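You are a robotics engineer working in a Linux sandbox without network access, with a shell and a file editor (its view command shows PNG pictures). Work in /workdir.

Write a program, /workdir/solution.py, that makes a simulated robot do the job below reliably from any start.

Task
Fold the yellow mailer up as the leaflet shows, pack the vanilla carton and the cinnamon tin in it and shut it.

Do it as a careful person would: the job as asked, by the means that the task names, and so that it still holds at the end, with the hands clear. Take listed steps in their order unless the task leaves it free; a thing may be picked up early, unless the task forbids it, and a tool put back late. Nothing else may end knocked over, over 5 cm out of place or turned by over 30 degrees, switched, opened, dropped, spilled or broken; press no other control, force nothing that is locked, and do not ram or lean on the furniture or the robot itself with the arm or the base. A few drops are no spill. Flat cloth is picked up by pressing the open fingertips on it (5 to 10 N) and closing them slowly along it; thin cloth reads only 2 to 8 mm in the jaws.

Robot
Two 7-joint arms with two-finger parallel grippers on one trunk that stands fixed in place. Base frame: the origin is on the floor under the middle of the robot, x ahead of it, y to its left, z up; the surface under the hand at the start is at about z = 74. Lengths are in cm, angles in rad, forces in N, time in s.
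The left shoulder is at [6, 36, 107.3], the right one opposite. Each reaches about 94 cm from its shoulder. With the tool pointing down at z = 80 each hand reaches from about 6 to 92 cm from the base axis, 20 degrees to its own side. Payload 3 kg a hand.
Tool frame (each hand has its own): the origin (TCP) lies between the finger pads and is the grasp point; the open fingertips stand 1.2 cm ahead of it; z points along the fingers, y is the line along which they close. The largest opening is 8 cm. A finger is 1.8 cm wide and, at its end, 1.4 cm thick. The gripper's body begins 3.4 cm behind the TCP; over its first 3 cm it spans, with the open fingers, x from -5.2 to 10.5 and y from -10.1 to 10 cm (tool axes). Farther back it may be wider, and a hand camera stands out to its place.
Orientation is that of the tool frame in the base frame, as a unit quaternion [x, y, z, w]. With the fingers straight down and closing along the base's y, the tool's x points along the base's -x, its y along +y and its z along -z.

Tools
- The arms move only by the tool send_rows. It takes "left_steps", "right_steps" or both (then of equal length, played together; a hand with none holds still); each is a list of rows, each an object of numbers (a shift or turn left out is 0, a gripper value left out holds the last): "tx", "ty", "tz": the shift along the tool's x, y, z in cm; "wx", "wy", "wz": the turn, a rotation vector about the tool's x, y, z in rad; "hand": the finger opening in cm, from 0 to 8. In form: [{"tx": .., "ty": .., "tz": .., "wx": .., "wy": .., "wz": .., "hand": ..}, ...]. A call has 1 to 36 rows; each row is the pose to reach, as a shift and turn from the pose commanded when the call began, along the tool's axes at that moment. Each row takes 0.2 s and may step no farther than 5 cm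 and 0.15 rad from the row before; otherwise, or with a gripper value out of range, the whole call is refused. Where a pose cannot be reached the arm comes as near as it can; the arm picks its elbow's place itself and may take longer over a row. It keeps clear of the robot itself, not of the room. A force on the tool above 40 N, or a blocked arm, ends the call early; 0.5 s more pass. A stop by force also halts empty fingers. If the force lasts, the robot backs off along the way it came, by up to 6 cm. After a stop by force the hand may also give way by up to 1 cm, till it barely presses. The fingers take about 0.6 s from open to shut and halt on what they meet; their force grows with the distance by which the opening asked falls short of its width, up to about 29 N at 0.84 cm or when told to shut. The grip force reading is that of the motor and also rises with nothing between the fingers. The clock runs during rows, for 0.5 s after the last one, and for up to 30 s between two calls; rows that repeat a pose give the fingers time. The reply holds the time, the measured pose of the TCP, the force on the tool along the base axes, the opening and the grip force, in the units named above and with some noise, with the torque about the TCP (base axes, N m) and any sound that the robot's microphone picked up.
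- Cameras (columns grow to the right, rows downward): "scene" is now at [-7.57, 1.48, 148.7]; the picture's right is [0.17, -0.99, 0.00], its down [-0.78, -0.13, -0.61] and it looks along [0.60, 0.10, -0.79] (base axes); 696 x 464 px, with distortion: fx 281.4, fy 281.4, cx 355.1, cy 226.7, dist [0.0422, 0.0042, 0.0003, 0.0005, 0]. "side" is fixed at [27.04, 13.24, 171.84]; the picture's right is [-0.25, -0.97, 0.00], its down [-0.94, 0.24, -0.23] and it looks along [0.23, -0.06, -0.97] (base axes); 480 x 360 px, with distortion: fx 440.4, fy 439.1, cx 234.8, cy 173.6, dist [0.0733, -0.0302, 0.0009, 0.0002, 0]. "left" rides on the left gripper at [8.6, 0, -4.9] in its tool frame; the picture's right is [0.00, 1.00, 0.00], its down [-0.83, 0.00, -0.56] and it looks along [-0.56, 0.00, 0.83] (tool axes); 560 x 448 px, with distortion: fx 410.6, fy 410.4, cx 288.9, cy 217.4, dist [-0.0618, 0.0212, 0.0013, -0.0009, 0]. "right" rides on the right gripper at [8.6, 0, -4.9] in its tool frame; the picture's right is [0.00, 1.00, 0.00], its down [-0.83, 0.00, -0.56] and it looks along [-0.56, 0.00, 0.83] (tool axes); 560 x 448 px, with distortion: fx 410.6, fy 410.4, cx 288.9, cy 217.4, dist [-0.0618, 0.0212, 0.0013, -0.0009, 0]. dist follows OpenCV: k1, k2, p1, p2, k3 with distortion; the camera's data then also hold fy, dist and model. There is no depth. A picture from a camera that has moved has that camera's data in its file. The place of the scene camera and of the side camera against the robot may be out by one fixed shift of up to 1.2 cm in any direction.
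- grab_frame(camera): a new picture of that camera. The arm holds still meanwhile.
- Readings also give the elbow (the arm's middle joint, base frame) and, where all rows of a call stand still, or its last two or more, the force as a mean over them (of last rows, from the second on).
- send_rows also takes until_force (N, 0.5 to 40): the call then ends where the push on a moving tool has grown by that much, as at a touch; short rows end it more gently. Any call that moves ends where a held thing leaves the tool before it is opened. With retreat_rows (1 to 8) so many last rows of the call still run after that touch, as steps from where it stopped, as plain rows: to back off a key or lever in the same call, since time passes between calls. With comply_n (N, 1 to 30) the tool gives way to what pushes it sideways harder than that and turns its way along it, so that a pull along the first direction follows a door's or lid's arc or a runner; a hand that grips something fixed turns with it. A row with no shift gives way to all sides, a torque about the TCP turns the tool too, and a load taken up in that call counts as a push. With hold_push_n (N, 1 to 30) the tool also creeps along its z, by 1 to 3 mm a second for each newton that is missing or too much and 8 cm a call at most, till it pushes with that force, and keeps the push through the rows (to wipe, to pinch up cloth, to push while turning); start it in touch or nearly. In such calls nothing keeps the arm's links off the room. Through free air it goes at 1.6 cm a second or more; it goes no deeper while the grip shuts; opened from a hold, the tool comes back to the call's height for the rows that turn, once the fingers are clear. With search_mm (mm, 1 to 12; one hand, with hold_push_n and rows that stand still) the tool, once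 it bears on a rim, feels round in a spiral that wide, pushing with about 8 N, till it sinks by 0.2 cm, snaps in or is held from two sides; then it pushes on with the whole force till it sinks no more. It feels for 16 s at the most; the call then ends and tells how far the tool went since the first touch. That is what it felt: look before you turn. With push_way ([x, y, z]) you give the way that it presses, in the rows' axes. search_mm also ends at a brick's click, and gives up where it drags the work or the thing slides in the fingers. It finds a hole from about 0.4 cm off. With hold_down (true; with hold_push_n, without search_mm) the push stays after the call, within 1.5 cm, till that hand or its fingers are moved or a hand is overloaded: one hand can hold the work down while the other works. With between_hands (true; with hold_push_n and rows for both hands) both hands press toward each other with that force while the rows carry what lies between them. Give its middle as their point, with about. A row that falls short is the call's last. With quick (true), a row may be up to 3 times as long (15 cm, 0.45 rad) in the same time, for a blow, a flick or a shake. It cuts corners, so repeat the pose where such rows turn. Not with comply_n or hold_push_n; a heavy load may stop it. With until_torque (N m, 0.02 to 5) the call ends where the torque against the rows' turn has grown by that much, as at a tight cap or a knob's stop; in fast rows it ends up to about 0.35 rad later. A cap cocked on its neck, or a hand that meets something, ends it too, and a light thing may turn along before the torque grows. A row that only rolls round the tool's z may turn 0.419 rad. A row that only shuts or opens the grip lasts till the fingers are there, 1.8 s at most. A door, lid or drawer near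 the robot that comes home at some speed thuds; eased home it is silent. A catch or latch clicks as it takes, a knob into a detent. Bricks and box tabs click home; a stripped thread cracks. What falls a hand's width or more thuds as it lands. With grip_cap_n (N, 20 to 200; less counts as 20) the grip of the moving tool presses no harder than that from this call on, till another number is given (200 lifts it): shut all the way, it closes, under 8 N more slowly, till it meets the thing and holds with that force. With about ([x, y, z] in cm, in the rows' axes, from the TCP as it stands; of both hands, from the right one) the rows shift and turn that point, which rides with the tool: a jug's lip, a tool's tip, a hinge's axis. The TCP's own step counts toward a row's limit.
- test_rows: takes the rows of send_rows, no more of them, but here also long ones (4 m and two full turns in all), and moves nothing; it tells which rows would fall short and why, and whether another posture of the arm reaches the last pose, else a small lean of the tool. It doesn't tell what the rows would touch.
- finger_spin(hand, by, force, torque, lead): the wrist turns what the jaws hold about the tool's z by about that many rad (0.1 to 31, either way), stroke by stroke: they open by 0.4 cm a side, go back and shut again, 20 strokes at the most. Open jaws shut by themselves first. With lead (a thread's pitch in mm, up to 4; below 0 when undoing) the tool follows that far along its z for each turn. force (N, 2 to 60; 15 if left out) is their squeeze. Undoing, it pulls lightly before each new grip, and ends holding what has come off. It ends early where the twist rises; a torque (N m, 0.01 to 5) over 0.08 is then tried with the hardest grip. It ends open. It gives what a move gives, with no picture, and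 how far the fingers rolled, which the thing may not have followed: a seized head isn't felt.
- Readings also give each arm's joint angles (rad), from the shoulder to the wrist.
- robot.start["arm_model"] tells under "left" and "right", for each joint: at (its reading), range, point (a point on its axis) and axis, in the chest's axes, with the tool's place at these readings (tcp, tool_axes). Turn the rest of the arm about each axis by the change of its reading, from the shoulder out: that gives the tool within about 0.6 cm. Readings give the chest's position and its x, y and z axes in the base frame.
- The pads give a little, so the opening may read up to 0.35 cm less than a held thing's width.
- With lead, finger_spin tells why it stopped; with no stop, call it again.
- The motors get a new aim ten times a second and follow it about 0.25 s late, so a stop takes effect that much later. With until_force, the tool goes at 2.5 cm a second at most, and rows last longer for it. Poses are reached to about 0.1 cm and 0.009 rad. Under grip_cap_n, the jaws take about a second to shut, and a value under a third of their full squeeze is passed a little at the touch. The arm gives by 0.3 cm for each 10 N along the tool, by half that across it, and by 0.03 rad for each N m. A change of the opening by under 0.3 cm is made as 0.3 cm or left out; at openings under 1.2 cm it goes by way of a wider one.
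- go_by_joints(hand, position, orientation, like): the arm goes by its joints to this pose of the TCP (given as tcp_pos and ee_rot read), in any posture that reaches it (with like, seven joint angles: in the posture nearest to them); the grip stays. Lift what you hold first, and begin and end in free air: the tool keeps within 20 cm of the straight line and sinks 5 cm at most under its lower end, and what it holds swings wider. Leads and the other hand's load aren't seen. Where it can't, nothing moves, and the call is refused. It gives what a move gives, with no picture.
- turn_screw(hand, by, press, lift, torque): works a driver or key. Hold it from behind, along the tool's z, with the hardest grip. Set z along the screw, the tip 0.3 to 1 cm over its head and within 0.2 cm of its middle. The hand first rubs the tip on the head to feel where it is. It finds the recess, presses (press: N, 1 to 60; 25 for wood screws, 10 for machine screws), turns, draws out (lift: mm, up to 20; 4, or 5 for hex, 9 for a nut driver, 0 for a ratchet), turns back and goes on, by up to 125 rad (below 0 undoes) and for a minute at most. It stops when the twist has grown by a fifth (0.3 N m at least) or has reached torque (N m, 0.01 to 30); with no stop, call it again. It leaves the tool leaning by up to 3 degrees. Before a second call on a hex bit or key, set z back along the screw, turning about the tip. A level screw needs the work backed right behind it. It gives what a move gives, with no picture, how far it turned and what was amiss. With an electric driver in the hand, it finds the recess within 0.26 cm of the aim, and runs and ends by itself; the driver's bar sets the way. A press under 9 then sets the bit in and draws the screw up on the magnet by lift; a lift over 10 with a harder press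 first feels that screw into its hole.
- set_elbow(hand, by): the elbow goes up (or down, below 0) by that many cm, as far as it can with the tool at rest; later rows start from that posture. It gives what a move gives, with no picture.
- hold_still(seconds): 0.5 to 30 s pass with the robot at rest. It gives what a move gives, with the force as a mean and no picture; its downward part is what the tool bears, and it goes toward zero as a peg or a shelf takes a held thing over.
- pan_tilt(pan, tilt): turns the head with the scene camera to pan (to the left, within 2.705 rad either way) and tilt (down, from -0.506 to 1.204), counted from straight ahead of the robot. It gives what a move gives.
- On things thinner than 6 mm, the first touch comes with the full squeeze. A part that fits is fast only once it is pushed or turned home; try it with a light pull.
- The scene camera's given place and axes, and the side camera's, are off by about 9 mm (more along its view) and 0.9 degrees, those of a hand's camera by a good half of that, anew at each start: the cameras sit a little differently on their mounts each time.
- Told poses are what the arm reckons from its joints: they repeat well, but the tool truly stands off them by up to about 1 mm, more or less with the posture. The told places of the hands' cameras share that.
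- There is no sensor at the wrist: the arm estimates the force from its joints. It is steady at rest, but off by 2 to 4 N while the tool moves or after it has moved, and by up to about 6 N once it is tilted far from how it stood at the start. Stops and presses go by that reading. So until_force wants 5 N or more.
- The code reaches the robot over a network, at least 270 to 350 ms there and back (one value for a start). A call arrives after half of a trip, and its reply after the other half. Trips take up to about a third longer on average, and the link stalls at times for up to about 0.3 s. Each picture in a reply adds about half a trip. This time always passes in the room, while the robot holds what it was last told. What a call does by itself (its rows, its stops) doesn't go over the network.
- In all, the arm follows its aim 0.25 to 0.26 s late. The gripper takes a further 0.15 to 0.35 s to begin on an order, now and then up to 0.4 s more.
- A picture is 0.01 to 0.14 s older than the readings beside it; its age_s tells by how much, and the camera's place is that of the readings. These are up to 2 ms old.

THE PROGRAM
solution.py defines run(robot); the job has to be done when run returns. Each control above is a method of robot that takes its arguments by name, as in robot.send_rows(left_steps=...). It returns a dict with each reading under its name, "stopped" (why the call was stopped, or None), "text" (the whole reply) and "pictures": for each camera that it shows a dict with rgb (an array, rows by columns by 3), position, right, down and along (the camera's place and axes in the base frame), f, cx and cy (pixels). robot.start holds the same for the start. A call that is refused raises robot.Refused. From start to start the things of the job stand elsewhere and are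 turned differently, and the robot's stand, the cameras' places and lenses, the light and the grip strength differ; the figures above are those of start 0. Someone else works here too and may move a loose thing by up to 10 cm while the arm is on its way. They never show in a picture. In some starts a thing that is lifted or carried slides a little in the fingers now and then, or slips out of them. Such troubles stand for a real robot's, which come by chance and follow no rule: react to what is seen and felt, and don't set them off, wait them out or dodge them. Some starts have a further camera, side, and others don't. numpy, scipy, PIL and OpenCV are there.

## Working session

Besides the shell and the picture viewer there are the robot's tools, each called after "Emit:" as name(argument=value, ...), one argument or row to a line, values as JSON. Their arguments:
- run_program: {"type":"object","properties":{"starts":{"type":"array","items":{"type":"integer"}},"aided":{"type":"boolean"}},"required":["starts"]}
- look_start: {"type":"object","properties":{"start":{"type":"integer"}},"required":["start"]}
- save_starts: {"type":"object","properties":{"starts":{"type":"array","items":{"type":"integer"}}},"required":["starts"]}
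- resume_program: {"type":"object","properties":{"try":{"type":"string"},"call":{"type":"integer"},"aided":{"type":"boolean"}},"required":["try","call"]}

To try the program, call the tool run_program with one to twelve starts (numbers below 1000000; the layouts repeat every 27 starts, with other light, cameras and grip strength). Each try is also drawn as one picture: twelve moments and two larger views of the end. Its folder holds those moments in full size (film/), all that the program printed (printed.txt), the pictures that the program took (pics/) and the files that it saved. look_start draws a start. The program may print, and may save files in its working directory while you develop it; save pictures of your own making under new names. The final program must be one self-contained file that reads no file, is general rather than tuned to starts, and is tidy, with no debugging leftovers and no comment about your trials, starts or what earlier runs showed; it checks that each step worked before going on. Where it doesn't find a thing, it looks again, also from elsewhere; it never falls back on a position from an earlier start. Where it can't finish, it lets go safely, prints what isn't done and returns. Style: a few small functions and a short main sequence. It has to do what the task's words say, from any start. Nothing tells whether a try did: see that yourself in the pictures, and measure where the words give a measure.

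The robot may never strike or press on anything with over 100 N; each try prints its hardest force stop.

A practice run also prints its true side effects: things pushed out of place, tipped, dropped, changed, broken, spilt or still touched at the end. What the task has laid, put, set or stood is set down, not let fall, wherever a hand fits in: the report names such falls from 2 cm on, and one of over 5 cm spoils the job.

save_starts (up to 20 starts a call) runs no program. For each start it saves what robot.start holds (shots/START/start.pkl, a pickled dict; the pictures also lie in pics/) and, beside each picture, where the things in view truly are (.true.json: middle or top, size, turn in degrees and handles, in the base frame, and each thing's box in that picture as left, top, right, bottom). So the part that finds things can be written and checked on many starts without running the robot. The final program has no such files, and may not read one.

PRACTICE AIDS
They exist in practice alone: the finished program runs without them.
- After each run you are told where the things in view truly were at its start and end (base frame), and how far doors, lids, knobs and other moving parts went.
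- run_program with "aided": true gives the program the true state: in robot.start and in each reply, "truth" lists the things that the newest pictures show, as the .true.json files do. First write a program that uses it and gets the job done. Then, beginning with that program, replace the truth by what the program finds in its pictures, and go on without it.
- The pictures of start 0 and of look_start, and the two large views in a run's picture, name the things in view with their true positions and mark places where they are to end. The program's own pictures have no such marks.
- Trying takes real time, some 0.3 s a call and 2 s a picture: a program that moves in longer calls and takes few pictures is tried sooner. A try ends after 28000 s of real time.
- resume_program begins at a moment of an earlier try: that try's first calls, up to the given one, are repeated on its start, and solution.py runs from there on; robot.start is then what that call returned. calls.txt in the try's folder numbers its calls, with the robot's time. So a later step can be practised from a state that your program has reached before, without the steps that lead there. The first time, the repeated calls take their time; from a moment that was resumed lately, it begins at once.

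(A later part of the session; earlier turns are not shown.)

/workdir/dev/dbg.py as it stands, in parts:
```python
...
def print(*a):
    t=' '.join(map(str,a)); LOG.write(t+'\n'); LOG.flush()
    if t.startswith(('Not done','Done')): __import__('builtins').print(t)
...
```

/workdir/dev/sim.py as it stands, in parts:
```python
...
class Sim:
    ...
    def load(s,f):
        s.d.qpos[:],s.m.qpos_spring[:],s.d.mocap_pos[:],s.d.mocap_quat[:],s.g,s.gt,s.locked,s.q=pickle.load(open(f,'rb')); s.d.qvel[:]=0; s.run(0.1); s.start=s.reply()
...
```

```bash
cd /workdir; cat dev/see.py; cat dev/prep.py
```

```text
TABLE_Z, CLEAR_WIDTH, CARD, ITEM_HEIGHT = 74.0, 81.0, 0.3, 1.7
Item = namedtuple("Item", "name size red side")
CARTON = Item("vanilla carton", (3.0, 8.5), (0.04, 0.22), LEFT)
TIN = Item("cinnamon tin", (4.2, 6.2), (0.16, 1.0), RIGHT)
HALF_OUTLINE = np.array([
    (1.1, -11.27), (8.4, -11.25), (8.7, -11.05), (10.9, -10.93), (13.47, -9.5), (13.47, -5.58), (14.6, -5.53),
    (15, -5.12), (21.15, -4.85), (21.15, 4.85), (15, 5.12), (14.6, 5.53), (13.47, 5.58), (13.47, 9.5), (10.9, 10.93),
    (8.7, 11.05), (8.2, 11.5), (9.7, 12.25), (11.1, 13.5), (12.72, 15.9), (12.72, 19.3), (7.85, 21), (7.7, 21.7),
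    (7.27, 21.8), (7.27, 25.1), (6.7, 26.25), (5.4, 26.98)])
OUTLINE = np.vstack([HALF_OUTLINE, HALF_OUTLINE[::-1] * (-1, 1)])


class View:
    """A picture, with its camera's pose corrected by `error` (a shift and a turn in the camera's axes)."""

    def __init__(self, picture, error):
        self.picture, self.error = picture, error
        self.rgb = picture["rgb"].astype(np.float32)
        self.axes = np.stack([picture["right"], picture["down"], picture["along"]], 1)

    def project(self, points):
        c = self.picture
        seen = (np.asarray(points) - c["position"]) @ self.axes @ Rot.from_rotvec(self.error[3:]).as_matrix()
        seen = seen - self.error[:3]
        x, y = np.moveaxis(seen[..., :2] / np.maximum(seen[..., 2:], 1), -1, 0)
        k1, k2, p1, p2, k3 = c.get("dist", np.zeros(5))
        r = np.minimum(x * x + y * y, 3)
        bulge = 1 + r * (k1 + r * (k2 + r * k3))
        return np.stack([c["cx"] + c["f"] * (x * bulge + 2 * p1 * x * y + p2 * (r + 2 * x * x)),
                         c["cy"] + c.get("fy", c["f"]) * (y * bulge + 2 * p2 * x * y + p1 * (r + 2 * y * y))], -1)

    def sample(self, points):
        """Colours at a 2-d array of points; NaN outside the picture."""
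        return cv2.remap(self.rgb, self.project(points).astype(np.float32), None, cv2.INTER_LINEAR,
                         borderValue=(np.nan,) * 3)

    def plan(self, frame, xs, ys):
        """The picture as a map of this frame's xy plane, indexed [x, y]."""
        return self.sample(frame.out(np.stack(np.meshgrid(xs, ys, [0.0], indexing="ij"), -1)[:, :, 0]))


def yellowness(rgb):
    r, g, b = np.moveaxis(rgb, -1, 0)
    return (2 * g - 0.7 * r - 1.3 * b) / (r + g + b + 60)


def match(view, feature, outlines, middle, span, step):
    """Best fit of the outlines, keyed by yaw, within `span` of `middle`: its score (up to 1) and its frame."""
    size = int(max(np.abs(outline).max() for outline in outlines.values()) / step) + 5
    grid = step * np.arange(-size - span // step, size + span // step + 1)
    plan = feature(view.plan(Frame.flat(*middle, 0), grid, grid))
    slopes = np.nan_to_num(np.dstack(np.gradient(cv2.GaussianBlur(plan, None, 1.2))))
    slopes /= np.linalg.norm(slopes, axis=2, keepdims=True) + 0.01
    fits = []
    for yaw, outline in outlines.items():
        shape = np.zeros((2 * size + 1,) * 2, np.float32)
        cv2.fillPoly(shape, [np.int32((outline[:, ::-1] / step + size) * 16)], 1, shift=4)
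        border = np.dstack(np.gradient(cv2.GaussianBlur(shape, None, 1.2)))
        score = cv2.matchTemplate(slopes, border, cv2.TM_CCORR) / np.linalg.norm(border, axis=2).sum()
        i, j = np.unravel_index(score.argmax(), score.shape)
        fits.append((score[i, j], middle[0] + grid[i + size], middle[1] + grid[j + size], TABLE_Z, yaw))
    return max(fits)[0], Frame.flat(*max(fits)[1:])


def spun(outline, yaw):
    return outline @ turn((0, 0, 1), yaw)[:2, :2].T


def match_blank(view, near=None):
    yaws = np.arange(0, 360, 3) if near is None else near.yaw + np.arange(-6, 7, 1.5)
    middle, span = ((55, 0), 40) if near is None else (near.origin[:2], 6)
    return match(view, yellowness, {yaw: spun(OUTLINE, yaw) for yaw in yaws}, (*middle, TABLE_Z + CARD), span, 0.5)


def match_item(view, item, near):
    """Fits the item's silhouette, top and sides together, in a close view; None if it is not there."""
    def contrast(rgb):
        rgb = cv2.GaussianBlur(rgb, None, 1)
        return darkness(rgb) - 3 * yellowness(rgb)
    camera = view.picture["position"]
    tops = {yaw: spun(rectangle(*item.size), yaw) for yaw in range(0, 180, 2)}
    for span in (12, 2):
        foot = (camera - near)[:2] * ITEM_HEIGHT / (camera[2] - TABLE_Z)
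        outlines = {yaw: cv2.convexHull(np.float32([*top, *(top + foot)]))[:, 0] for yaw, top in tops.items()}
        score, frame = match(view, contrast, outlines, (*near[:2], TABLE_Z + ITEM_HEIGHT), span, 0.05 + span / 80)
        near = frame.origin
    top = view.plan(frame.shifted((0, 0, ITEM_HEIGHT)), *(np.arange(-0.4 * s, 0.4 * s, 0.06) for s in item.size))
    red, shade = np.percentile(redness(np.nan_to_num(top)), 75), darkness(np.nan_to_num(top))
    lettering = np.median((cv2.GaussianBlur(shade, None, 1) - cv2.GaussianBlur(shade, None, 4)).std(0))
    print('   item', item.name, round(float(score), 2), round(float(red), 2), round(float(lettering), 3), near.round(2), frame.yaw.round())  # DEV
    return frame if score > 0.42 and lettering > 0.012 and (red > 0.26) == (item is TIN) else None


def redness(rgb):
    r, g, b = np.moveaxis(rgb, -1, 0)
    return (r - g) / (r + g + b + 60)


def darkness(rgb):
    return -0.25 * np.log(rgb[..., 1] + 20)


def search_item(view, item, low, high):
    """Dark patches of the item's size and colour that have a lighter ground on all sides, the best first."""
    step, found = 0.25, []
    middle, span = (low + high) / 2, np.linalg.norm(high - low) / 2 + 8
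    grid = np.arange(-span, span, step)
    wide, long = (int(length / step) | 1 for length in item.size)
    for yaw in range(0, 180, 10):
        frame = Frame.flat(*middle, TABLE_Z + ITEM_HEIGHT / 2, yaw)
        plan = np.nan_to_num(view.plan(frame, grid, grid))
        dark = cv2.morphologyEx(darkness(plan), cv2.MORPH_CLOSE, np.ones((5, 5)))
        sides = [np.roll(cv2.blur(dark, box), way * (length // 2 + 7), axis)
                 for axis, box, length in ((0, (long, 4), wide), (1, (4, wide), long)) for way in (-1, 1)]
        score = cv2.blur(dark, (long, wide)) - 0.7 * np.max(sides, 0) - 0.3 * np.mean(sides, 0)
        red = redness(cv2.blur(plan, (long - 4, wide - 4)))
        grain = cv2.blur(np.abs(darkness(plan) - dark), (long - 4, wide - 4))
        score += np.minimum(grain, score.clip(0))
        score *= (red > item.red[0]) & (red < item.red[1])
        for i, j in np.argwhere((score == cv2.dilate(score, np.ones((15, 15)))) & (score > 0.02)):
            x, y, _ = frame.out((grid[i], grid[j], 0))
            if low[0] < x < high[0] and low[1] < y < high[1]:
                found.append((score[i, j], x, y, TABLE_Z))
    places = []
    for _, *place in sorted(found, reverse=True):
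        if all(np.linalg.norm(other - place) > 5 for other in places):
            places.append(np.array(place))
    return places


def rim(corners, z, spacing=0.7):
    """Points along a counter-clockwise polygon at height z, with their outward normals."""
    points, normals = [], []
    for a, b in zip(corners, np.roll(corners, -1, 0)):
        for t in np.arange(0.5, np.linalg.norm(b - a) - 0.3, spacing):
            points.append([*(a + t * unit(b - a)), z])
            normals.append([unit(b - a)[1], -unit(b - a)[0], 0])
    return np.array(points), np.array(normals)


BLANK_RIM = rim(OUTLINE, CARD)


def find_edges(view, frame, model, reach, feature=yellowness, least=0.025):
    """Looks along the model's normals for the steepest fall of `feature`.

    Returns the model points that have one, and for each a line in the picture (normal and offset)."""
    points, normals = frame.out(model[0]), model[1] @ frame.axes.T
    start = view.project(points)
    pixel = 0.1 / np.linalg.norm(view.project(points + 0.1 * normals) - start, axis=1).clip(0.05)
    count = int(reach / np.median(pixel) * 2) + 5
    offsets = np.arange(-count, count + 1) * pixel[:, None] / 2
    profile = feature(view.sample(points[:, None] + offsets[..., None] * normals[:, None]))
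    fall = np.nan_to_num(sum(profile[:, k:k - 8 or None] * w for k, w in enumerate((1, 2, 3, 2, 0, -2, -3, -2, -1))) / 8)
    best = fall[:, 1:-1].argmax(1) + 1
    before, peak, after = (fall[np.arange(len(fall)), best + k] for k in (-1, 0, 1))
    offset = (best + 4 - count + (after - before) / (2 * (2 * peak - before - after) + 1e-9)) * pixel / 2
    found = points + offset.clip(-2 * reach, 2 * reach)[:, None] * normals
    good = (peak > least) & (peak >= before) & (peak >= after)
    way = view.project(found + 0.1 * np.cross(frame.axes[:, 2], normals)) - view.project(found)
    across = way[:, ::-1] * (1, -1) / np.linalg.norm(way, axis=1, keepdims=True).clip(1e-9)
    return model[0][good], across[good], (across * view.project(found)).sum(1)[good]


def misfit(view, frame, edges):
    points, across, offset = edges
    return (view.project(frame.out(points)) * across).sum(1) - offset


def calibrate(views, errors, near):
    """Fits the cameras' mounting errors to several views of the flat blank, and returns the blank's frame."""
    frames = [match_blank(view, near)[1] for view in views]
    spread = np.repeat([0.6, 0.012], 3)
    values = np.r_[frames[-1].origin[:2], frames[-1].yaw, np.zeros(6 * len(errors))]

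    def residuals(v):
        for error, new in zip(errors, v[3:].reshape(-1, 6)):
            error[:] = new * spread
        frame = Frame.flat(v[0], v[1], TABLE_Z, v[2])
        return np.concatenate([misfit(view, frame, e) for view, e in zip(views, edges)] + [v[3:] * 0.5])
    for reach, slack in ((1.2, 5.0), (0.7, 1.0), (0.4, 0.5)):
        edges = [find_edges(view, frame, BLANK_RIM, reach) for view, frame in zip(views, frames)]
        values = least_squares(residuals, values, loss="soft_l1" if slack > 1 else "cauchy", f_scale=slack).x
        frames = [Frame.flat(values[0], values[1], TABLE_Z, values[2])] * len(views)
    return frames[0], np.mean(np.abs(residuals(values)) < 1)


def refine(view, frame, model, feature=yellowness, reaches=(1.2, 0.6, 0.4)):
    """Slides and turns a frame on the table until the model's edges lie on the picture's; also gives their share."""
    share = 0.0
    for reach in reaches:
        edges = find_edges(view, frame, model, reach, feature)
        if len(edges[0]) < 8:
            return frame, 0.0
        fit = least_squares(lambda v: misfit(view, Frame.flat(*v[:2], TABLE_Z, v[2]), edges),
                            [*frame.origin[:2], frame.yaw], loss="soft_l1" if reach > 1 else "cauchy")
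        frame, share = Frame.flat(*fit.x[:2], TABLE_Z, fit.x[2]), np.sum(np.abs(fit.fun) < 2) / len(model[0])
    return frame, share


class Table:
    """The clear part of the table: its front edge, its two sides, and how far back it reaches at each y."""

    def __init__(self, view):
        xs, self.ys = np.arange(18, 105, 0.25), np.arange(-70, 75, 0.25)
        plan = np.nan_to_num(view.plan(Frame.flat(0, 0, TABLE_Z, 0), xs, self.ys))
        ahead = np.abs(self.ys + 5) < 25
        light = np.median(np.log(plan[xs < 60][:, ahead].sum(2) + 60), 1)
        self.front = xs[np.argmax(light[4:] - light[:-4]) + 2]
        warmth = (plan[..., 0] - plan[..., 2]) / (plan.sum(2) + 60)
        warmth /= np.median(warmth[(xs > self.front + 20) & (xs < self.front + 38)][:, ahead])
        across = np.percentile(warmth[(xs > self.front + 2) & (xs < self.front + 35)], 85, 0)
        self.left = self.ys[np.argmax((across < 0.3) & (self.ys > 0))]
        self.right = self.left - CLEAR_WIDTH
        pale = (warmth < 0.6) & (xs > self.front + 35)[:, None] & (self.ys > self.right) & (self.ys < self.left - 2)
        taken = np.uint8(np.ones_like(pale) * (xs > self.front + 52)[:, None])
        for patch in cv2.findContours(np.uint8(pale), cv2.RETR_EXTERNAL, cv2.CHAIN_APPROX_SIMPLE)[0]:
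            if cv2.contourArea(cv2.convexHull(patch)) > 1500:
                cv2.fillPoly(taken, [cv2.convexHull(patch)], 1)
        self.backs = minimum_filter1d(xs[np.argmax(taken, 0)] - 1, 17)

    def back(self, y):
        return np.interp(np.minimum(y, self.left - 5), self.ys, self.backs)


def rectangle(width, length):
    return np.array([(1, -1), (1, 1), (-1, 1), (-1, -1)]) * (width / 2, length / 2)


class Eyes:
    """Takes pictures, and keeps each camera's mounting error and where the items were last seen."""

    def __init__(self, robot):
        self.robot, self.seen = robot, {}
        self.errors = {camera: np.zeros(6) for camera in ("scene", "left", "right")}

    def look(self, camera="scene"):
        camera = NAME.get(camera, camera)
        return View(self.robot.grab_frame(camera=camera)["pictures"][camera], self.errors[camera])
HUB = np.array([0, 4.2, 0])
HAND_CORNERS = np.array([(x, y * s, z) for s in (-1, 1) for x, y, z in (
    (2.8, 10.2, -6), (-2.8, 10.2, -6), (10.9, 1.8, -7), (9.3, 1.8, -4.7), (-5.2, 1.8, -4.8), (0, 5.4, 1.2))])
CORNERS = {"front": (13.47, -5.55), "rear": (13.47, 5.55), "wing": (7.27, 21.72)}


def clearance(table, pose):
    """How far a hand stays from the things behind and to the right of the table's clear part."""
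    x, y, z = (HAND_CORNERS @ pose[1].T + pose[0]).T
    return min((y - table.right).min(), (table.back(y) + (z - TABLE_Z) / 4 - x).min())


def outward(side, pose):
    """How far the hand's camera is turned from facing the robot toward the hand's own side."""
    return np.degrees(np.arctan2(-side * pose[1][1, 0], -pose[1][0, 0]))


def look_pose(side, target, azimuth, distance):
    """The hand's camera looks at the target from the robot's side, or from `azimuth` farther outward."""
    way = np.array([sin(azimuth), -cos(azimuth), 0])
    tip = way * (0.56 * distance - 8.6) + (0, 0, 0.83 * distance - 6.1)
    return Frame.flat(*target[:2], TABLE_Z, -90).pose(side, tip, camera=way, grip=8)


def look_from(arms, eyes, side, *where):
    arms.move({side: [look_pose(side, *where)]}, step=4.5)
    return eyes.look(side)


def survey(arms, eyes):
    """Looks at the blank from several places to learn how the cameras sit, and measures the table."""
    for _ in range(3):
        views = [eyes.look()]
        rough = match_blank(views[0])[1]
        middle = np.minimum(rough.out(HUB), (60, 20, TABLE_Z))
        for side in NAME:
            for across, azimuth, distance in ((6, 0, 45), (-6, 0, 32), (-2, 120, 40)):
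                views.append(look_from(arms, eyes, side, middle + (0, across * side, 0), azimuth, distance))
            arms.move({side: [Frame.flat(*rough.origin, -90).pose(side, (0, 0, 12), grip=0)]}, step=4.5)
            arms.touch(side, TABLE_Z + CARD)
            arms.rest(side)
        quality = calibrate(views, list(eyes.errors.values()), rough)[1]
        print('calibration', round(quality, 2))  # DEV
        if quality > 0.5:
            return Table(views[0])
    raise GiveUp("the mailer was not found")


def find_blank(eyes):
    for _ in range(3):
        view = eyes.look()
        blank, share = refine(view, match_blank(view)[1], BLANK_RIM)
        if share > 0.5:
            return blank
    raise GiveUp("the flat mailer was lost from sight")


def item_guesses(view, table, item):
    """Likely places of the item on the clear part of the table, within reach of the hand that takes it."""
    across = (-14, table.left - 2) if item.side == LEFT else (table.right + 1, 14)
    low, high = np.array([(table.front + 1, table.front + 48), across]).T
    return [place for place in search_item(view, item, low, high) if place[0] < table.back(place[1])]


def find_item(arms, eyes, table, item, keep_off=None):
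    """Takes a close look at likely patches, from the head's view and then from the hand's, till one is the item."""
    last = eyes.seen.get(item)
    for across in (None, 20, 0):
        view = eyes.look() if across is None else look_from(arms, eyes, item.side, (table.front + 20, -across * item.side), 0, 50)
        guesses = sorted(item_guesses(view, table, item), key=lambda p: last is None or np.linalg.norm(p - last) > 3)
        for guess in guesses[:4]:
            crowded = keep_off is not None and np.linalg.norm(guess - keep_off.origin) < 24
            for azimuth in (0, 60):
                close = look_from(arms, eyes, item.side, guess, azimuth, 40 if crowded else 25)
                if place := match_item(close, item, guess):
                    eyes.seen[item] = place.origin
                    return place
        arms.rest(item.side)
    raise GiveUp(f"the {item.name} was not found")


def item_pose(place, lift=0.0, grip=None, tilt=0.0, lean=0.0):
    """Grip across an item that lies at `place` with its length along that frame's y."""
    tips = np.array([0, -0.5, GRIP_HEIGHT + lift])
    return place.turned(tips, (0, 1, 0), tilt).turned(tips, (1, 0, 0), lean).pose(RIGHT, tips, camera=(0, -1, 0), grip=grip)


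def choose_grip(table, item, place):
    """The plainest grip that keeps the hand off the things around: the item's frame, the lean, and the spin to it."""
    grips = []
    for spin, twist, lean in product((0, 180, 90, 270)[:4 if item is TIN else 2], (0, -20, 20), (0, -28)):
        frame = place.turned(np.zeros(3), (0, 0, 1), spin + twist)
        pose = item_pose(frame, lean=lean)
        if -65 < outward(item.side, pose) < 150 and not (spin % 180 and twist):
            awkward = abs(twist) + abs(lean) + spin % 180
            grips.append((100 * min(clearance(table, pose), 0) - awkward - abs(outward(item.side, pose) - 35) / 50, frame, lean, awkward))
    return max(grips, key=lambda grip: grip[0])[1:]


def holds(arms, item):
    return arms.read(item.side, "gripper_width") > 1.2


def pick(arms, item, frame, lean=0.0):
    arms.move({item.side: [item_pose(frame, 13, 8, lean=lean), item_pose(frame, 1.6, lean=lean)]})
    if not arms.move({item.side: [item_pose(frame, lean=lean)]}, step=0.4, until_force=8):
        arms.grip(item.side, 0, grip_cap_n=20)
    print('   pick', item.name, frame.yaw.round(), lean, arms.read(item.side, 'gripper_width'))  # DEV
    return holds(arms, item) and arms.read(item.side, "gripper_width") < item.size[1] + 0.8


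def gap(blanks, places):
    """The distance from each place to the nearest of the blank's positions."""
    outline = cv2.convexHull(np.float32(OUTLINE)) if len(blanks) > 1 else np.float32(OUTLINE)
    return np.min([[-cv2.pointPolygonTest(outline, tuple(point[:2]), True) for point in blank.into(places)]
                   for blank in blanks], 0)


def stowing_place(table, item):
    y = np.clip(lane(table) - 25 * item.side, table.right + 11.5, table.left - 5)
    return np.array([min(table.front + 33, table.back(y) - 5.5), y, TABLE_Z])


def choose_spot(eyes, table, item, path, yaws, lean):
    """The free place nearest to the item's stowing place where the hand has room."""
    home = stowing_place(table, item)
    places = home + [(x, y, 0) for x in range(-28, 8, 2) for y in range(-22, 23, 2)]
    x, y, _ = places.T
    places = places[(x > table.front + 4) & (x < np.minimum(table.back(y) - 5, 80 + lean / 3)) & (y < table.left - 3)]
    costs = np.linalg.norm(places - home, axis=1) + 30 * (6.5 - gap(path, places)).clip(0)
    for other in eyes.seen.keys() - {item}:
        costs += 30 * (13 - np.linalg.norm(places - eyes.seen[other], axis=1)).clip(0)
    spots = [(cost + yaw_cost, Frame.flat(*place, yaw)) for cost, place in zip(costs, places) for yaw_cost, yaw in enumerate(yaws)]
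    return min(spots, key=lambda spot: spot[0] - 50 * min(clearance(table, item_pose(spot[1], lean=lean)), 0))[1]


def stow(arms, eyes, table, item, path, keep_off=None):
    """Lays an item toward the back of the table, beside the lane and off the blank's path."""
    for _ in range(4):
        frame, lean, _ = choose_grip(table, item, find_item(arms, eyes, table, item, keep_off))
        spot = choose_spot(eyes, table, item, path, (-90, frame.yaw) if lean else (-90,), lean)
        done = pick(arms, item, frame, lean)
        if done:
            inward = Frame(np.minimum(frame.origin, spot.origin) * (1, 0, 1) + np.maximum(frame.origin, spot.origin) * (0, 1, 0), frame.axes)
            way = [frame, inward, Frame(inward.origin, spot.axes), spot]
            arms.move({item.side: [item_pose(place, 2.5, lean=lean) for place in way]})
            arms.move({item.side: [item_pose(spot, 0.05, lean=lean)]}, step=0.4, until_force=8)
            done = holds(arms, item)
        arms.grip(item.side, 8, grip_cap_n=200)
        arms.shift(item.side, (0, 0, 12))
        arms.rest(item.side)
        if done:
            eyes.seen[item] = spot.origin
            return
    raise GiveUp(f"the {item.name} could not be moved out of the way")


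def where_is(arms, eyes, table, item):
    """The item's place as last seen, if the head's view still shows it there; else it is sought anew."""
    last = eyes.seen.get(item)
    if last is None or not any(np.linalg.norm(p - last) < 2.5 for p in item_guesses(eyes.look(), table, item)):
        find_item(arms, eyes, table, item)
        arms.rest(item.side)
    return eyes.seen[item]


def lane(table):
    return np.clip(0, table.left - 48, table.left - 27)


def depth(table, width):
    """How far back the table is clear within this distance of the lane."""
    return table.back(lane(table) + np.arange(-width, width)).min()


def blank_path(table, blank, goal):
    """Frames that take the blank to where it has room to turn, turn it, and take it to its goal."""
    start, end = (np.r_[frame.out(HUB)[:2], wrap(frame.yaw + 90)] for frame in (blank, goal))
    middle = np.clip(depth(table, 15) - 26, table.front + 12, max(table.front + 12, 47)), lane(table)
    stops = [start, end] if abs(start[2]) < 25 else [start, np.r_[middle, start[2]], np.r_[middle, 0], end]
    path = [blank]
    for a, b in zip(stops, stops[1:]):
        for t in sweep(0, 1, 1 / max(1, np.linalg.norm((b - a) / (1.5, 1.5, 4)))):
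            x, y, yaw = a + t * (b - a)
            path.append(Frame.flat(x, y, TABLE_Z, yaw - 90).shifted(-HUB))
    return path


def corner_pose(blank, flap, corner, camera, play=0.15, z=0.15):
    """Closed fingertips in a hollow corner of the blank's outline."""
    x, y = CORNERS[corner]
    half = (0.9, FINGER) if camera[0] else (FINGER, 0.9)
    return blank.pose(flap, (x + half[0] + play, y + np.sign(y) * (half[1] + play), z), camera=camera, grip=0)


def choose_corners(table, path):
    """The two opposite corners, one for each hand, with which the hands can follow the path farthest."""
    def follow(side, corner):
        poses = takewhile(lambda pose: -30 < outward(side, pose) < 165 and clearance(table, pose) > 0,
                          (corner_pose(blank, *corner) for blank in path))
        poses = list(poses)
        return len(poses) - sum(abs(outward(side, pose) - 60) for pose in poses) / (200 * len(path)), corner, poses
    choices = []
    for far, flap, side, slant in product(("rear", "wing"), NAME, NAME, (1.1, 2.0)):
        best = {hand: max((follow(hand, (*corner, camera)) for camera in ((1, 0, 0), (-1, 0, 0), (0, 1, 0), (0, -1, 0))),
                          key=lambda way: way[0]) for hand, corner in ((side, (flap, far)), (-side, (-flap, "front")))}
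        apart = [left[0] - right[0] for left, right in zip(best[LEFT][2], best[RIGHT][2])]
        count = len(list(takewhile(lambda d: abs(d[0]) < slant * d[1], apart)))
        choices.append((count > 3 or count == len(path), -slant, count, {hand: way[1] for hand, way in best.items()}))
    *_, count, corners = max(choices, key=lambda choice: choice[:3])
    return corners, path[:count]


def slide_blank(arms, eyes, table, path):
    """Cages the blank between two fingertips and guides it along as much of the path as they can."""
    corners, path = choose_corners(table, path)
    require(len(path) > 1, "the flat mailer lies where the hands cannot turn it")
    print('   slide', corners, len(path))  # DEV

    def way(*stations):
        return {side: [corner_pose(blank, *corner, *how) for blank, *how in stations] for side, corner in corners.items()}
    for side, (above,) in way((path[0], 1.2, 13)).items():
        arms.move({side: [(rest_pose(side)[0], *above[1:]), above]}, step=4.5)
    arms.move(way((path[0], 1.2, 0.8)))
    if refine(eyes.look(), path[0], BLANK_RIM)[0].near(path[0], 0.8, 3):
        arms.move(way((path[0], 1.2)), step=0.2)
        arms.move(way((path[0],)), step=0.5); DBG('caged')
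        arms.move(way(*[(blank,) for blank in path])); DBG('slid', path[-1])
        arms.move(way((path[-1], 0.8), (path[-1], 1.2, 1.5)), step=0.5)
    arms.move({side: [(p + (0, 0, 11), r, None), (rest_pose(side)[0], r, None)] for side, (p, r) in arms.aim.items()}, step=4.5)
    arms.rest(LEFT, RIGHT)


def bring_to_edge(arms, eyes, table):
    """Clears the items away and lays the blank so that its front wall overhangs the table's edge."""
    goal = Frame.flat(table.front + HALF_DEPTH, lane(table), TABLE_Z, -90)
    for _ in range(14):
        places = {item: where_is(arms, eyes, table, item) for item in (TIN, CARTON)}
        blank = find_blank(eyes); DBG('blank', blank)
        there = blank.near(goal, 0.8, 2.5)
        path = [blank] if there else blank_path(table, blank, goal)
        in_way = [item for item, place in places.items() if gap(path, [place])[0] < np.hypot(*item.size) / 2 + 0.5
                  or there and np.linalg.norm(place - stowing_place(table, item)) > 3]
        if in_way:
            stow(arms, eyes, table, in_way[0], path)
        elif there:
            return blank
        else:
            slide_blank(arms, eyes, table, path)
    raise GiveUp("the flat mailer could not be brought to the table's edge")
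```

```bash
cd /workdir; cat runs/051_start49/log.txt; echo; cat runs/051_start33/log.txt | head -150; nproc; free -g
```

```text
touch -1 0.02
touch 1 0.1
calibration 0.75
   item cinnamon tin 0.75 0.46 0.048 [ 73.23 -24.55  74.  ] 172.0
   item vanilla carton 0.59 0.12 0.032 [58.13 21.15 74.  ] 108.0
74 blank err -0.02 -0.05 yaw 0.1  L 1,-2,2 8.0 R 0,-1,0 8.0
   item vanilla carton 0.6 0.12 0.033 [58.1  21.15 74.  ] 108.0
   pick vanilla carton -72.0 0 2.9
99 blank err -0.02 -0.05 yaw 0.1  L 0,-1,1 8.0 R 1,-1,0 8.0
   slide {-1: (-1, 'rear', (1, 0, 0)), 1: (1, 'front', (1, 0, 0))} 8
119 slid err 0.10 0.40 yaw 1.0  L -1,-1,1 0.0 R 0,0,-2 0.0
131 blank err -0.05 -0.15 yaw 0.0  L 0,0,1 0.0 R 1,-1,0 0.0
156 shut 44.9 0.0 74.2 y-90 t0 fw=59.0 L 2,-6,1 0.28 R 0,-2,10 7.98
166 up err -0.25 0.06 yaw 0.0 fw=88.1 L 2,-1,4 0.28 R -1,-3,7 7.98
174 most 54.8 0.4 77.8 y-90 t139 bw=137.7 fw=-11.6 L 5,0,13 0.28 R 3,0,6 8.0
192 down err -0.30 0.10 yaw 0.0 bw=59.2 fw=88.9 L 1,-1,2 0.28 R 1,0,0 8.0
224 ears err -0.40 0.10 yaw 0.0 bw=65.7 rbe=80 rfe=87 L 1,0,2 0.28 R 0,1,0 5.98
231 back err -0.30 0.00 yaw 0.0 fw=89.6 row=23 L 0,-1,3 0.25 R 1,0,0 5.98
248 handed err -0.30 -0.10 yaw 0.0 fw=88.4 L 0,-1,1 2.97 R 0,-1,1 0.3
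274 ear err -0.30 -0.10 yaw 0.0 fw=83.3 lbe=82 row=19 L 2,-1,0 6.0 R 0,0,-1 0.3
293 handed err -0.30 0.00 yaw 0.0 fw=84.5 L 0,-2,4 0.3 R 0,0,-1 2.99
303 pushed 50.0 -1.7 74.2 y-90 t0 bw=87.2 L 0,-3,2 0.3 R 0,-1,0 7.94
306 trapped 50.0 -1.7 74.2 y-90 t0 bw=88.2 fw=91.2 L -4,-1,9 0.3 R 2,-1,1 7.94
318 raised 50.2 -1.7 74.2 y-90 t0 rbe=89 row=87 L -1,0,11 0.3 R -1,-1,-2 0.0
332 135 50.2 -1.7 74.2 y-90 t0 riw=40 rwt=99 L 0,0,10 0.3 R -1,0,1 4.26
336 170 50.2 -1.9 74.2 y-90 t0 riw=103 rwt=71 L 2,-5,9 0.3 R -1,7,1 1.63
  ! 339.1 ['stopped in row 6 (right hand): the held thing left the tool; the commanded pose is now the measured one']
340 180 50.2 -1.9 74.2 y-90 t0 rwt=75 L 4,-4,9 0.3 R -1,0,0 0.94
343 loose 50.2 -1.9 74.2 y-90 t0 rwt=77 L 0,-1,11 0.3 R 1,-3,-1 1.54
  ~ 346.8 heard: click, click
347 pressed 50.2 -1.8 74.1 y-90 t0 riw=91 row=90 rwt=89 L 1,-2,9 0.3 R -3,-4,14 1.54
356 out err -0.20 0.20 yaw 0.0  L 1,-1,11 0.3 R 0,0,0 3.04
375 handed err -0.30 -0.10 yaw 0.0 fw=90.0 rwt=88 L 1,0,1 2.99 R 0,0,-2 0.3
402 back err -0.60 -0.10 yaw 0.0 lfe=84 low=20 L 0,-1,2 5.98 R 1,-1,3 0.3
412 raised 50.0 -1.8 74.2 y-91 t1 lbe=90 lfe=90 low=90 L 3,1,1 0.0 R -1,-6,1 0.3
427 135 49.9 -1.8 74.2 y-90 t0 liw=34 lwt=99 L 0,4,7 4.39 R 0,-5,-1 0.3
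432 170 49.9 -1.7 74.2 y-90 t0 liw=100 lwt=72 L 0,-1,2 1.82 R 2,-1,-2 0.3
  ~ 434.2 heard: click, click
434 180 49.9 -1.8 74.2 y-90 t0 lwt=80 L 1,4,6 0.97 R 1,-6,-1 0.3
437 loose 49.9 -1.7 74.2 y-90 t0  L 0,0,1 1.5 R 1,-2,-1 0.3
440 pressed 49.9 -1.8 74.2 y-90 t0 bw=89.3 liw=91 lwt=88 L 0,7,19 1.66 R 1,-5,-2 0.3
450 out err -0.30 -0.10 yaw 0.0  L 2,-1,2 3.04 R 0,-2,0 0.3
457 up 49.9 -1.7 74.1 y-90 t0  L 2,0,2 3.04 R 0,-1,-1 7.96
465 tray err -0.30 -0.10 yaw 0.0  L 0,0,2 3.04 R -1,-1,-1 7.96
   item vanilla carton 0.61 0.2 0.063 [71.87 25.05 74.  ] 90.0
   pick vanilla carton -90.0 0.0 2.9
484 lowered 49.9 -1.7 74.1 y-90 t0  L 0,-2,2 2.9 R 0,-2,1 7.96
494 packed 49.9 -1.7 74.1 y-90 t0  L 0,-1,3 3.84 R -1,-2,-1 7.96
   item cinnamon tin 0.75 0.45 0.048 [ 73.23 -24.63  74.  ] 172.0
   pick cinnamon tin -8.0 0.0 4.14
514 lowered 49.9 -1.7 74.1 y-90 t0  L 2,-2,2 3.84 R 0,-2,0 4.14
524 packed 49.8 -1.8 74.1 y-90 t0  L 0,-2,3 3.84 R 1,-1,0 5.13
547 wing3 49.9 -1.8 74.3 y-90 t1 llw=172 L -1,-2,0 0.69 R 2,-2,-1 0.3
561 tuck0 49.8 -1.8 74.2 y-90 t1 llw=98 L 1,0,2 6.0 R 0,-1,0 0.3
565 tuck1 49.6 -1.7 74.4 y-89 t2 bw=88.5 l=11 tf=35 L 9,3,4 5.87 R -7,-3,0 0.3
568 tuck2 49.5 -1.7 74.2 y-88 t0 bw=87.3 fw=88.3 l=15 tf=62 L 14,8,24 5.93 R -8,-5,0 0.32
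572 tuck3 49.8 -1.8 74.2 y-90 t0 bw=90.2 fw=90.4 l=3 tf=31 L 1,-1,2 4.0 R 0,-1,0 0.3
582 up 49.8 -1.8 74.1 y-90 t0  L -1,-1,2 4.0 R 1,-2,-2 7.96
613 wing3 50.0 -1.7 74.2 y-90 t0 l=0 rlw=172 L 1,3,3 0.3 R -1,-6,1 0.67
628 up 50.0 -1.8 74.1 y-90 t0 rlw=97 L 1,-1,0 8.0 R -2,-1,0 3.15
636 wings 50.0 -1.8 74.1 y-90 t0  L 0,-1,0 8.0 R 1,-2,1 3.15
644 press 50.0 -1.8 74.1 y-90 t0 riw=86 rwt=95 L -1,-1,1 8.0 R -1,-1,16 5.96
654 shut1 50.0 -1.8 74.1 y-90 t0 l=22 tf=112 L -2,1,9 4.3 R -1,-1,16 5.98
657 shut2 50.0 -1.8 74.1 y-90 t0 bw=91.3 l=36 L 1,1,5 4.71 R 0,0,17 5.98
659 shut3 50.0 -1.8 74.1 y-90 t0 l=52 L 1,-2,9 5.15 R -1,0,17 5.98
662 shut4 50.0 -1.8 74.1 y-90 t0 l=64 L -1,-4,5 5.13 R -1,0,17 5.96
666 shut5 50.0 -1.8 74.1 y-90 t0 fw=89.5 tf=105 L 3,-1,5 7.66 R -1,-1,18 5.96
670 off 50.0 -1.8 74.2 y-90 t0  L 1,-2,5 7.64 R -1,-1,1 5.96
673 shut6 50.0 -1.8 74.1 y-90 t0 l=89 tf=91 L 0,-2,4 7.64 R -1,0,1 5.96
675 shut7 50.0 -1.8 74.2 y-90 t0  L 1,-2,1 7.59 R -1,-1,1 5.96
682 shut 50.0 -1.8 74.2 y-90 t0  L -1,0,2 7.59 R 1,-1,1 5.96

touch -1 0.01
touch 1 -0.02
calibration 0.84
   item cinnamon tin 0.77 0.45 0.047 [ 40.38 -31.44  74.  ] 26.0
   item vanilla carton 0.54 0.04 0.002 [50.76 18.05 74.  ] 160.0
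   item vanilla carton 0.62 0.22 0.051 [50.71 18.07 74.  ] 158.0
77 blank err 0.11 -0.22 yaw -0.0  L -1,1,2 8.0 R -1,0,-1 8.0
   item vanilla carton 0.56 0.04 0.001 [50.76 18.05 74.  ] 160.0
   item vanilla carton 0.63 0.22 0.052 [50.69 18.05 74.  ] 160.0
   pick vanilla carton 160.0 0 2.88
110 blank err 0.10 -0.22 yaw -0.0  L 0,1,1 7.96 R 1,-3,1 8.0
   slide {1: (-1, 'wing', (0, 1, 0)), -1: (1, 'front', (1, 0, 0))} 33
  ! 123.9 ["stopped in row 3 (right hand): the arm was blocked (arm near the robot's body); the commanded pose is now the measured one"]
141 slid err -0.59 0.04 yaw -0.4  L 0,1,1 0.0 R -1,-2,0 0.0
154 blank err -0.20 -0.23 yaw -0.0  L 0,0,-1 0.0 R 0,-1,-1 0.0
   slide {1: (1, 'wing', (1, 0, 0)), -1: (-1, 'front', (0, -1, 0))} 21
174 slid err -0.08 0.40 yaw -0.1  L 2,-1,-1 0.0 R -1,-2,0 0.0
187 blank err -0.19 0.14 yaw 0.4  L 1,0,-1 0.0 R 0,1,1 0.0
   slide {-1: (-1, 'rear', (1, 0, 0)), 1: (1, 'front', (1, 0, 0))} 4
207 slid err 0.00 0.45 yaw 1.0  L 0,1,0 0.0 R 0,1,1 0.0
224 blank err -0.23 0.13 yaw 0.2  L -1,1,1 0.0 R -2,-2,0 0.0
   item cinnamon tin 0.76 0.45 0.045 [ 40.38 -31.44  74.  ] 26.0
   pick cinnamon tin -154.0 0 4.14
255 blank err -0.23 0.13 yaw 0.2  L 0,1,0 0.0 R -1,-1,1 8.0
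281 shut 39.5 0.1 74.2 y-89 t0 fw=59.4 L 1,0,2 0.28 R -1,0,14 7.96
290 up err -0.33 0.13 yaw 0.2 fw=88.3 L -1,3,1 0.28 R -4,-1,10 7.98
298 most 49.5 0.3 77.8 y-89 t140 bw=138.1 fw=-13.9 L 3,2,12 0.28 R 3,-2,10 8.0
317 down err -0.29 0.08 yaw 0.0 bw=59.3 fw=88.3 L 0,1,4 0.28 R -2,0,1 8.0
348 ears err -0.29 0.08 yaw 0.0 bw=64.5 rbe=80 rfe=83 L -1,1,2 0.28 R 0,1,0 6.0
356 back err -0.30 0.15 yaw 0.0 row=23 L 0,-1,2 0.28 R 0,-1,0 6.0
373 handed err -0.30 0.15 yaw 0.0  L 1,0,1 2.98 R 0,0,3 0.28
399 ear err -0.30 0.15 yaw 0.0 fw=83.5 lbe=82 row=19 L 0,0,2 5.96 R -1,-2,1 0.28
417 handed err -0.30 0.05 yaw 0.0  L -1,2,2 0.28 R 0,0,-1 2.98
426 pushed 45.7 3.3 74.2 y-85 t0 bw=86.2 fw=84.3 L 0,0,1 0.28 R 3,0,2 7.96
429 trapped 45.8 3.3 74.2 y-85 t0 fw=90.8 L -5,2,12 0.28 R 3,0,1 7.96
440 raised 46.0 3.3 74.2 y-85 t0 rbe=89 rfe=89 row=87 L -2,1,9 0.28 R 1,-3,2 0.0
456 135 46.0 3.3 74.2 y-85 t0 riw=39 rwt=99 L 0,-2,8 0.28 R -1,1,2 4.18
  ! 459.9 ['stopped in row 13 (right hand): the held thing left the tool; the commanded pose is now the measured one']
462 170 46.0 3.2 74.2 y-85 t0 bw=83.9 riw=104 rwt=76 L 0,-2,12 0.28 R -1,4,0 1.24
  ! 464.1 ['stopped in row 5 (right hand): the held thing left the tool; the commanded pose is now the measured one']
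466 180 46.0 3.2 74.2 y-85 t0 bw=82.8 fw=90.1 rwt=78 L 0,-3,14 0.28 R 0,3,1 0.96
468 loose 46.0 3.2 74.3 y-85 t1 riw=101 L 0,-2,14 0.28 R -1,-1,2 1.44
  ~ 471.4 heard: click, click
471 pressed 46.0 3.2 74.2 y-85 t0 riw=95 row=90 rwt=84 L -1,-4,10 0.28 R -5,-4,18 1.44
482 out err -0.18 0.27 yaw 0.0 bw=83.8 L 1,-1,13 0.28 R -1,1,-1 2.96
503 handed err -0.40 0.05 yaw 0.0 bw=87.8 rwt=85 L 0,-1,1 2.98 R -2,0,0 0.28
529 back err -0.50 0.05 yaw 0.0 lfe=85 low=23 L -1,2,-1 5.98 R 0,0,2 0.28
539 raised 45.9 -1.7 74.3 y-91 t1 lbe=90 lfe=90 low=90 L 0,7,1 0.0 R -1,-5,1 0.28
554 135 45.9 -1.8 74.2 y-90 t0 liw=35 lwt=99 L -1,6,6 4.28 R 0,-6,0 0.28
  ! 558.8 ['stopped in row 14 (left hand): the held thing left the tool; the commanded pose is now the measured one']
560 170 45.9 -1.8 74.2 y-91 t0 liw=107 lwt=73 L 2,6,4 1.24 R -3,-7,2 0.28
  ~ 562.9 heard: click, click
563 180 45.9 -1.8 74.2 y-91 t0 liw=100 lwt=80 L -1,7,6 0.98 R -2,-8,4 0.28
565 loose 45.9 -1.7 74.2 y-90 t0  L 1,5,3 1.52 R 1,-6,2 0.28
569 pressed 45.9 -1.7 74.2 y-90 t0 bw=89.2 liw=95 lwt=84 L -3,12,21 1.62 R 1,-8,2 0.28
578 out err -0.50 0.05 yaw 0.0 liw=90 lwt=89 L 0,0,0 3.02 R 2,-2,1 0.28
585 up 45.8 -0.6 74.1 y-89 t0  L 1,0,1 3.02 R 0,0,0 8.0
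594 tray err -0.40 0.06 yaw 0.0  L 0,0,1 3.02 R 0,-1,0 8.0
   item vanilla carton 0.61 0.19 0.058 [66.07 24.91 74.  ] 90.0
   pick vanilla carton -90.0 0.0 2.88
616 lowered 45.8 -0.6 74.1 y-89 t0  L 0,0,1 2.88 R 1,1,1 8.0
626 packed 45.8 -0.6 74.1 y-89 t0  L -1,-1,3 3.88 R 1,0,1 8.0
   item cinnamon tin 0.79 0.47 0.045 [ 66.72 -25.04  74.  ] 90.0
   pick cinnamon tin -90.0 0.0 4.14
646 lowered 45.8 -0.6 74.1 y-89 t0  L 0,1,2 3.88 R -1,0,3 4.14
655 packed 45.7 -0.9 74.1 y-88 t0  L 0,2,2 3.88 R 0,0,-1 5.14
684 wing3 45.9 -0.9 74.2 y-89 t0 bw=90.2 llw=172 L -1,1,0 0.72 R 1,0,1 0.28
698 tuck0 45.9 -0.9 74.2 y-89 t0 llw=102 L -2,1,1 6.02 R 0,0,-1 0.28
702 tuck1 45.6 -0.7 74.3 y-88 t2 bw=88.7 l=11 tf=36 L 8,1,3 5.96 R -7,-2,3 0.28
705 tuck2 45.4 -0.8 74.2 y-87 t1 bw=87.5 fw=88.9 l=14 tf=62 L 15,5,24 5.98 R -12,-4,4 0.3
709 tuck3 45.9 -0.9 74.2 y-89 t0 bw=90.5 fw=89.9 l=1 tf=31 L 1,1,1 4.02 R -1,-1,1 0.28
719 up 45.9 -0.9 74.1 y-89 t0  L 0,1,2 4.02 R -1,-1,1 8.0
  ! 738.7 ['stopped in row 1 (left hand): the force on the tool passed its limit at 61 N (the readings are from after the stop); the commanded']
756 wing3 45.9 -0.8 74.3 y-89 t1 fw=88.9 rlw=172 L 0,3,8 0.28 R -1,-2,2 0.72
772 up 44.1 -0.9 74.1 y-90 t0 bw=88.9 rlw=102 L -1,0,2 8.0 R 0,0,3 3.22
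779 wings 44.1 -0.9 74.1 y-90 t0  L 0,1,2 8.0 R -1,-1,0 3.22
788 press 44.1 -0.9 74.1 y-90 t0 riw=85 rwt=95 L 1,0,2 8.0 R 2,2,24 6.02
797 shut1 44.1 -0.9 74.1 y-90 t0 bw=85.9 l=24 tf=116 L -10,5,20 4.38 R 4,0,23 6.0
800 shut2 44.8 -0.9 74.1 y-93 t0 bw=85.2 l=52 L -9,2,10 4.78 R 1,0,22 6.02
803 shut3 45.2 -0.8 74.1 y-95 t0 bw=87.0 l=63 L -5,0,4 5.1 R 1,-1,22 6.02
806 shut4 45.2 -0.8 74.1 y-95 t0 l=72 L -4,0,3 5.1 R 1,0,22 6.02
809 shut5 45.2 -0.8 74.1 y-95 t0 bw=90.4 l=63 tf=104 L 3,1,4 7.5 R 0,-1,22 6.02
813 off 45.2 -0.8 74.1 y-95 t0 rwt=94 L -1,1,1 7.48 R 0,0,0 6.02
817 shut6 45.2 -0.8 74.1 y-95 t0 l=89 tf=91 L 0,1,4 7.48 R 0,1,2 6.02
819 shut7 45.2 -0.8 74.1 y-95 t0  L -1,0,0 7.48 R 1,-1,1 6.02
825 shut 45.2 -0.8 74.1 y-95 t0  L 0,0,0 7.48 R -3,1,0 6.02
2
               total        used        free      shared  buff/cache   available
Mem:               3           0           3           0           0           3
Swap:              0           0           0
```

```bash
cd /workdir; python3 - <<'E'
import json,glob,numpy as np
for s in range(27):
    f=glob.glob(f'shots/{s}/pics/*scene.true.json')[0]
    T=json.load(open(f)); T=T if isinstance(T,list) else T['things']
    o=[]
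    for t in T:
        if t['name'] in('vanilla carton','cinnamon tin'):
            c=t['centre']; o.append('%s %.0f %.0f d=%.0f'%(t['name'][:3],c[0],c[1],np.hypot(c[0]-6,abs(c[1])-36)))
    print(s,*o,sep=' | ')
E
```

```text
0 | van 52 36 d=46 | cin 52 -21 d=48
1 | van 53 16 d=51 | cin 65 -36 d=59
2 | van 62 23 d=57 | cin 53 -36 d=47
3 | van 61 23 d=57 | cin 56 -36 d=50
4 | van 41 10 d=44 | cin 45 -48 d=41
5 | van 61 35 d=55 | cin 63 -29 d=58
6 | van 51 18 d=48 | cin 40 -31 d=35
7 | van 76 17 d=73 | cin 75 -32 d=69
8 | van 64 15 d=62 | cin 46 -47 d=41
9 | van 52 29 d=46 | cin 61 -25 d=56
10 | van 56 32 d=50 | cin 54 -25 d=50
11 | van 59 26 d=54 | cin 67 -28 d=61
12 | van 59 27 d=54 | cin 59 -30 d=53
13 | van 77 20 d=72 | cin 68 -32 d=62
14 | van 63 26 d=58 | cin 66 -22 d=61
15 | van 45 22 d=41 | cin 63 -25 d=58
16 | van 64 26 d=59 | cin 60 -24 d=56
17 | van 68 26 d=62 | cin 69 -25 d=64
18 | van 55 36 d=49 | cin 43 -21 d=40
19 | van 54 28 d=48 | cin 57 -40 d=51
20 | van 54 17 d=51 | cin 58 -25 d=53
21 | van 51 22 d=48 | cin 58 -31 d=52
22 | van 58 21 d=54 | cin 73 -24 d=68
23 | van 47 27 d=42 | cin 40 -37 d=34
24 | van 72 10 d=71 | cin 55 -39 d=49
25 | van 52 23 d=47 | cin 46 -19 d=43
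26 | van 74 18 d=71 | cin 46 -25 d=41
```

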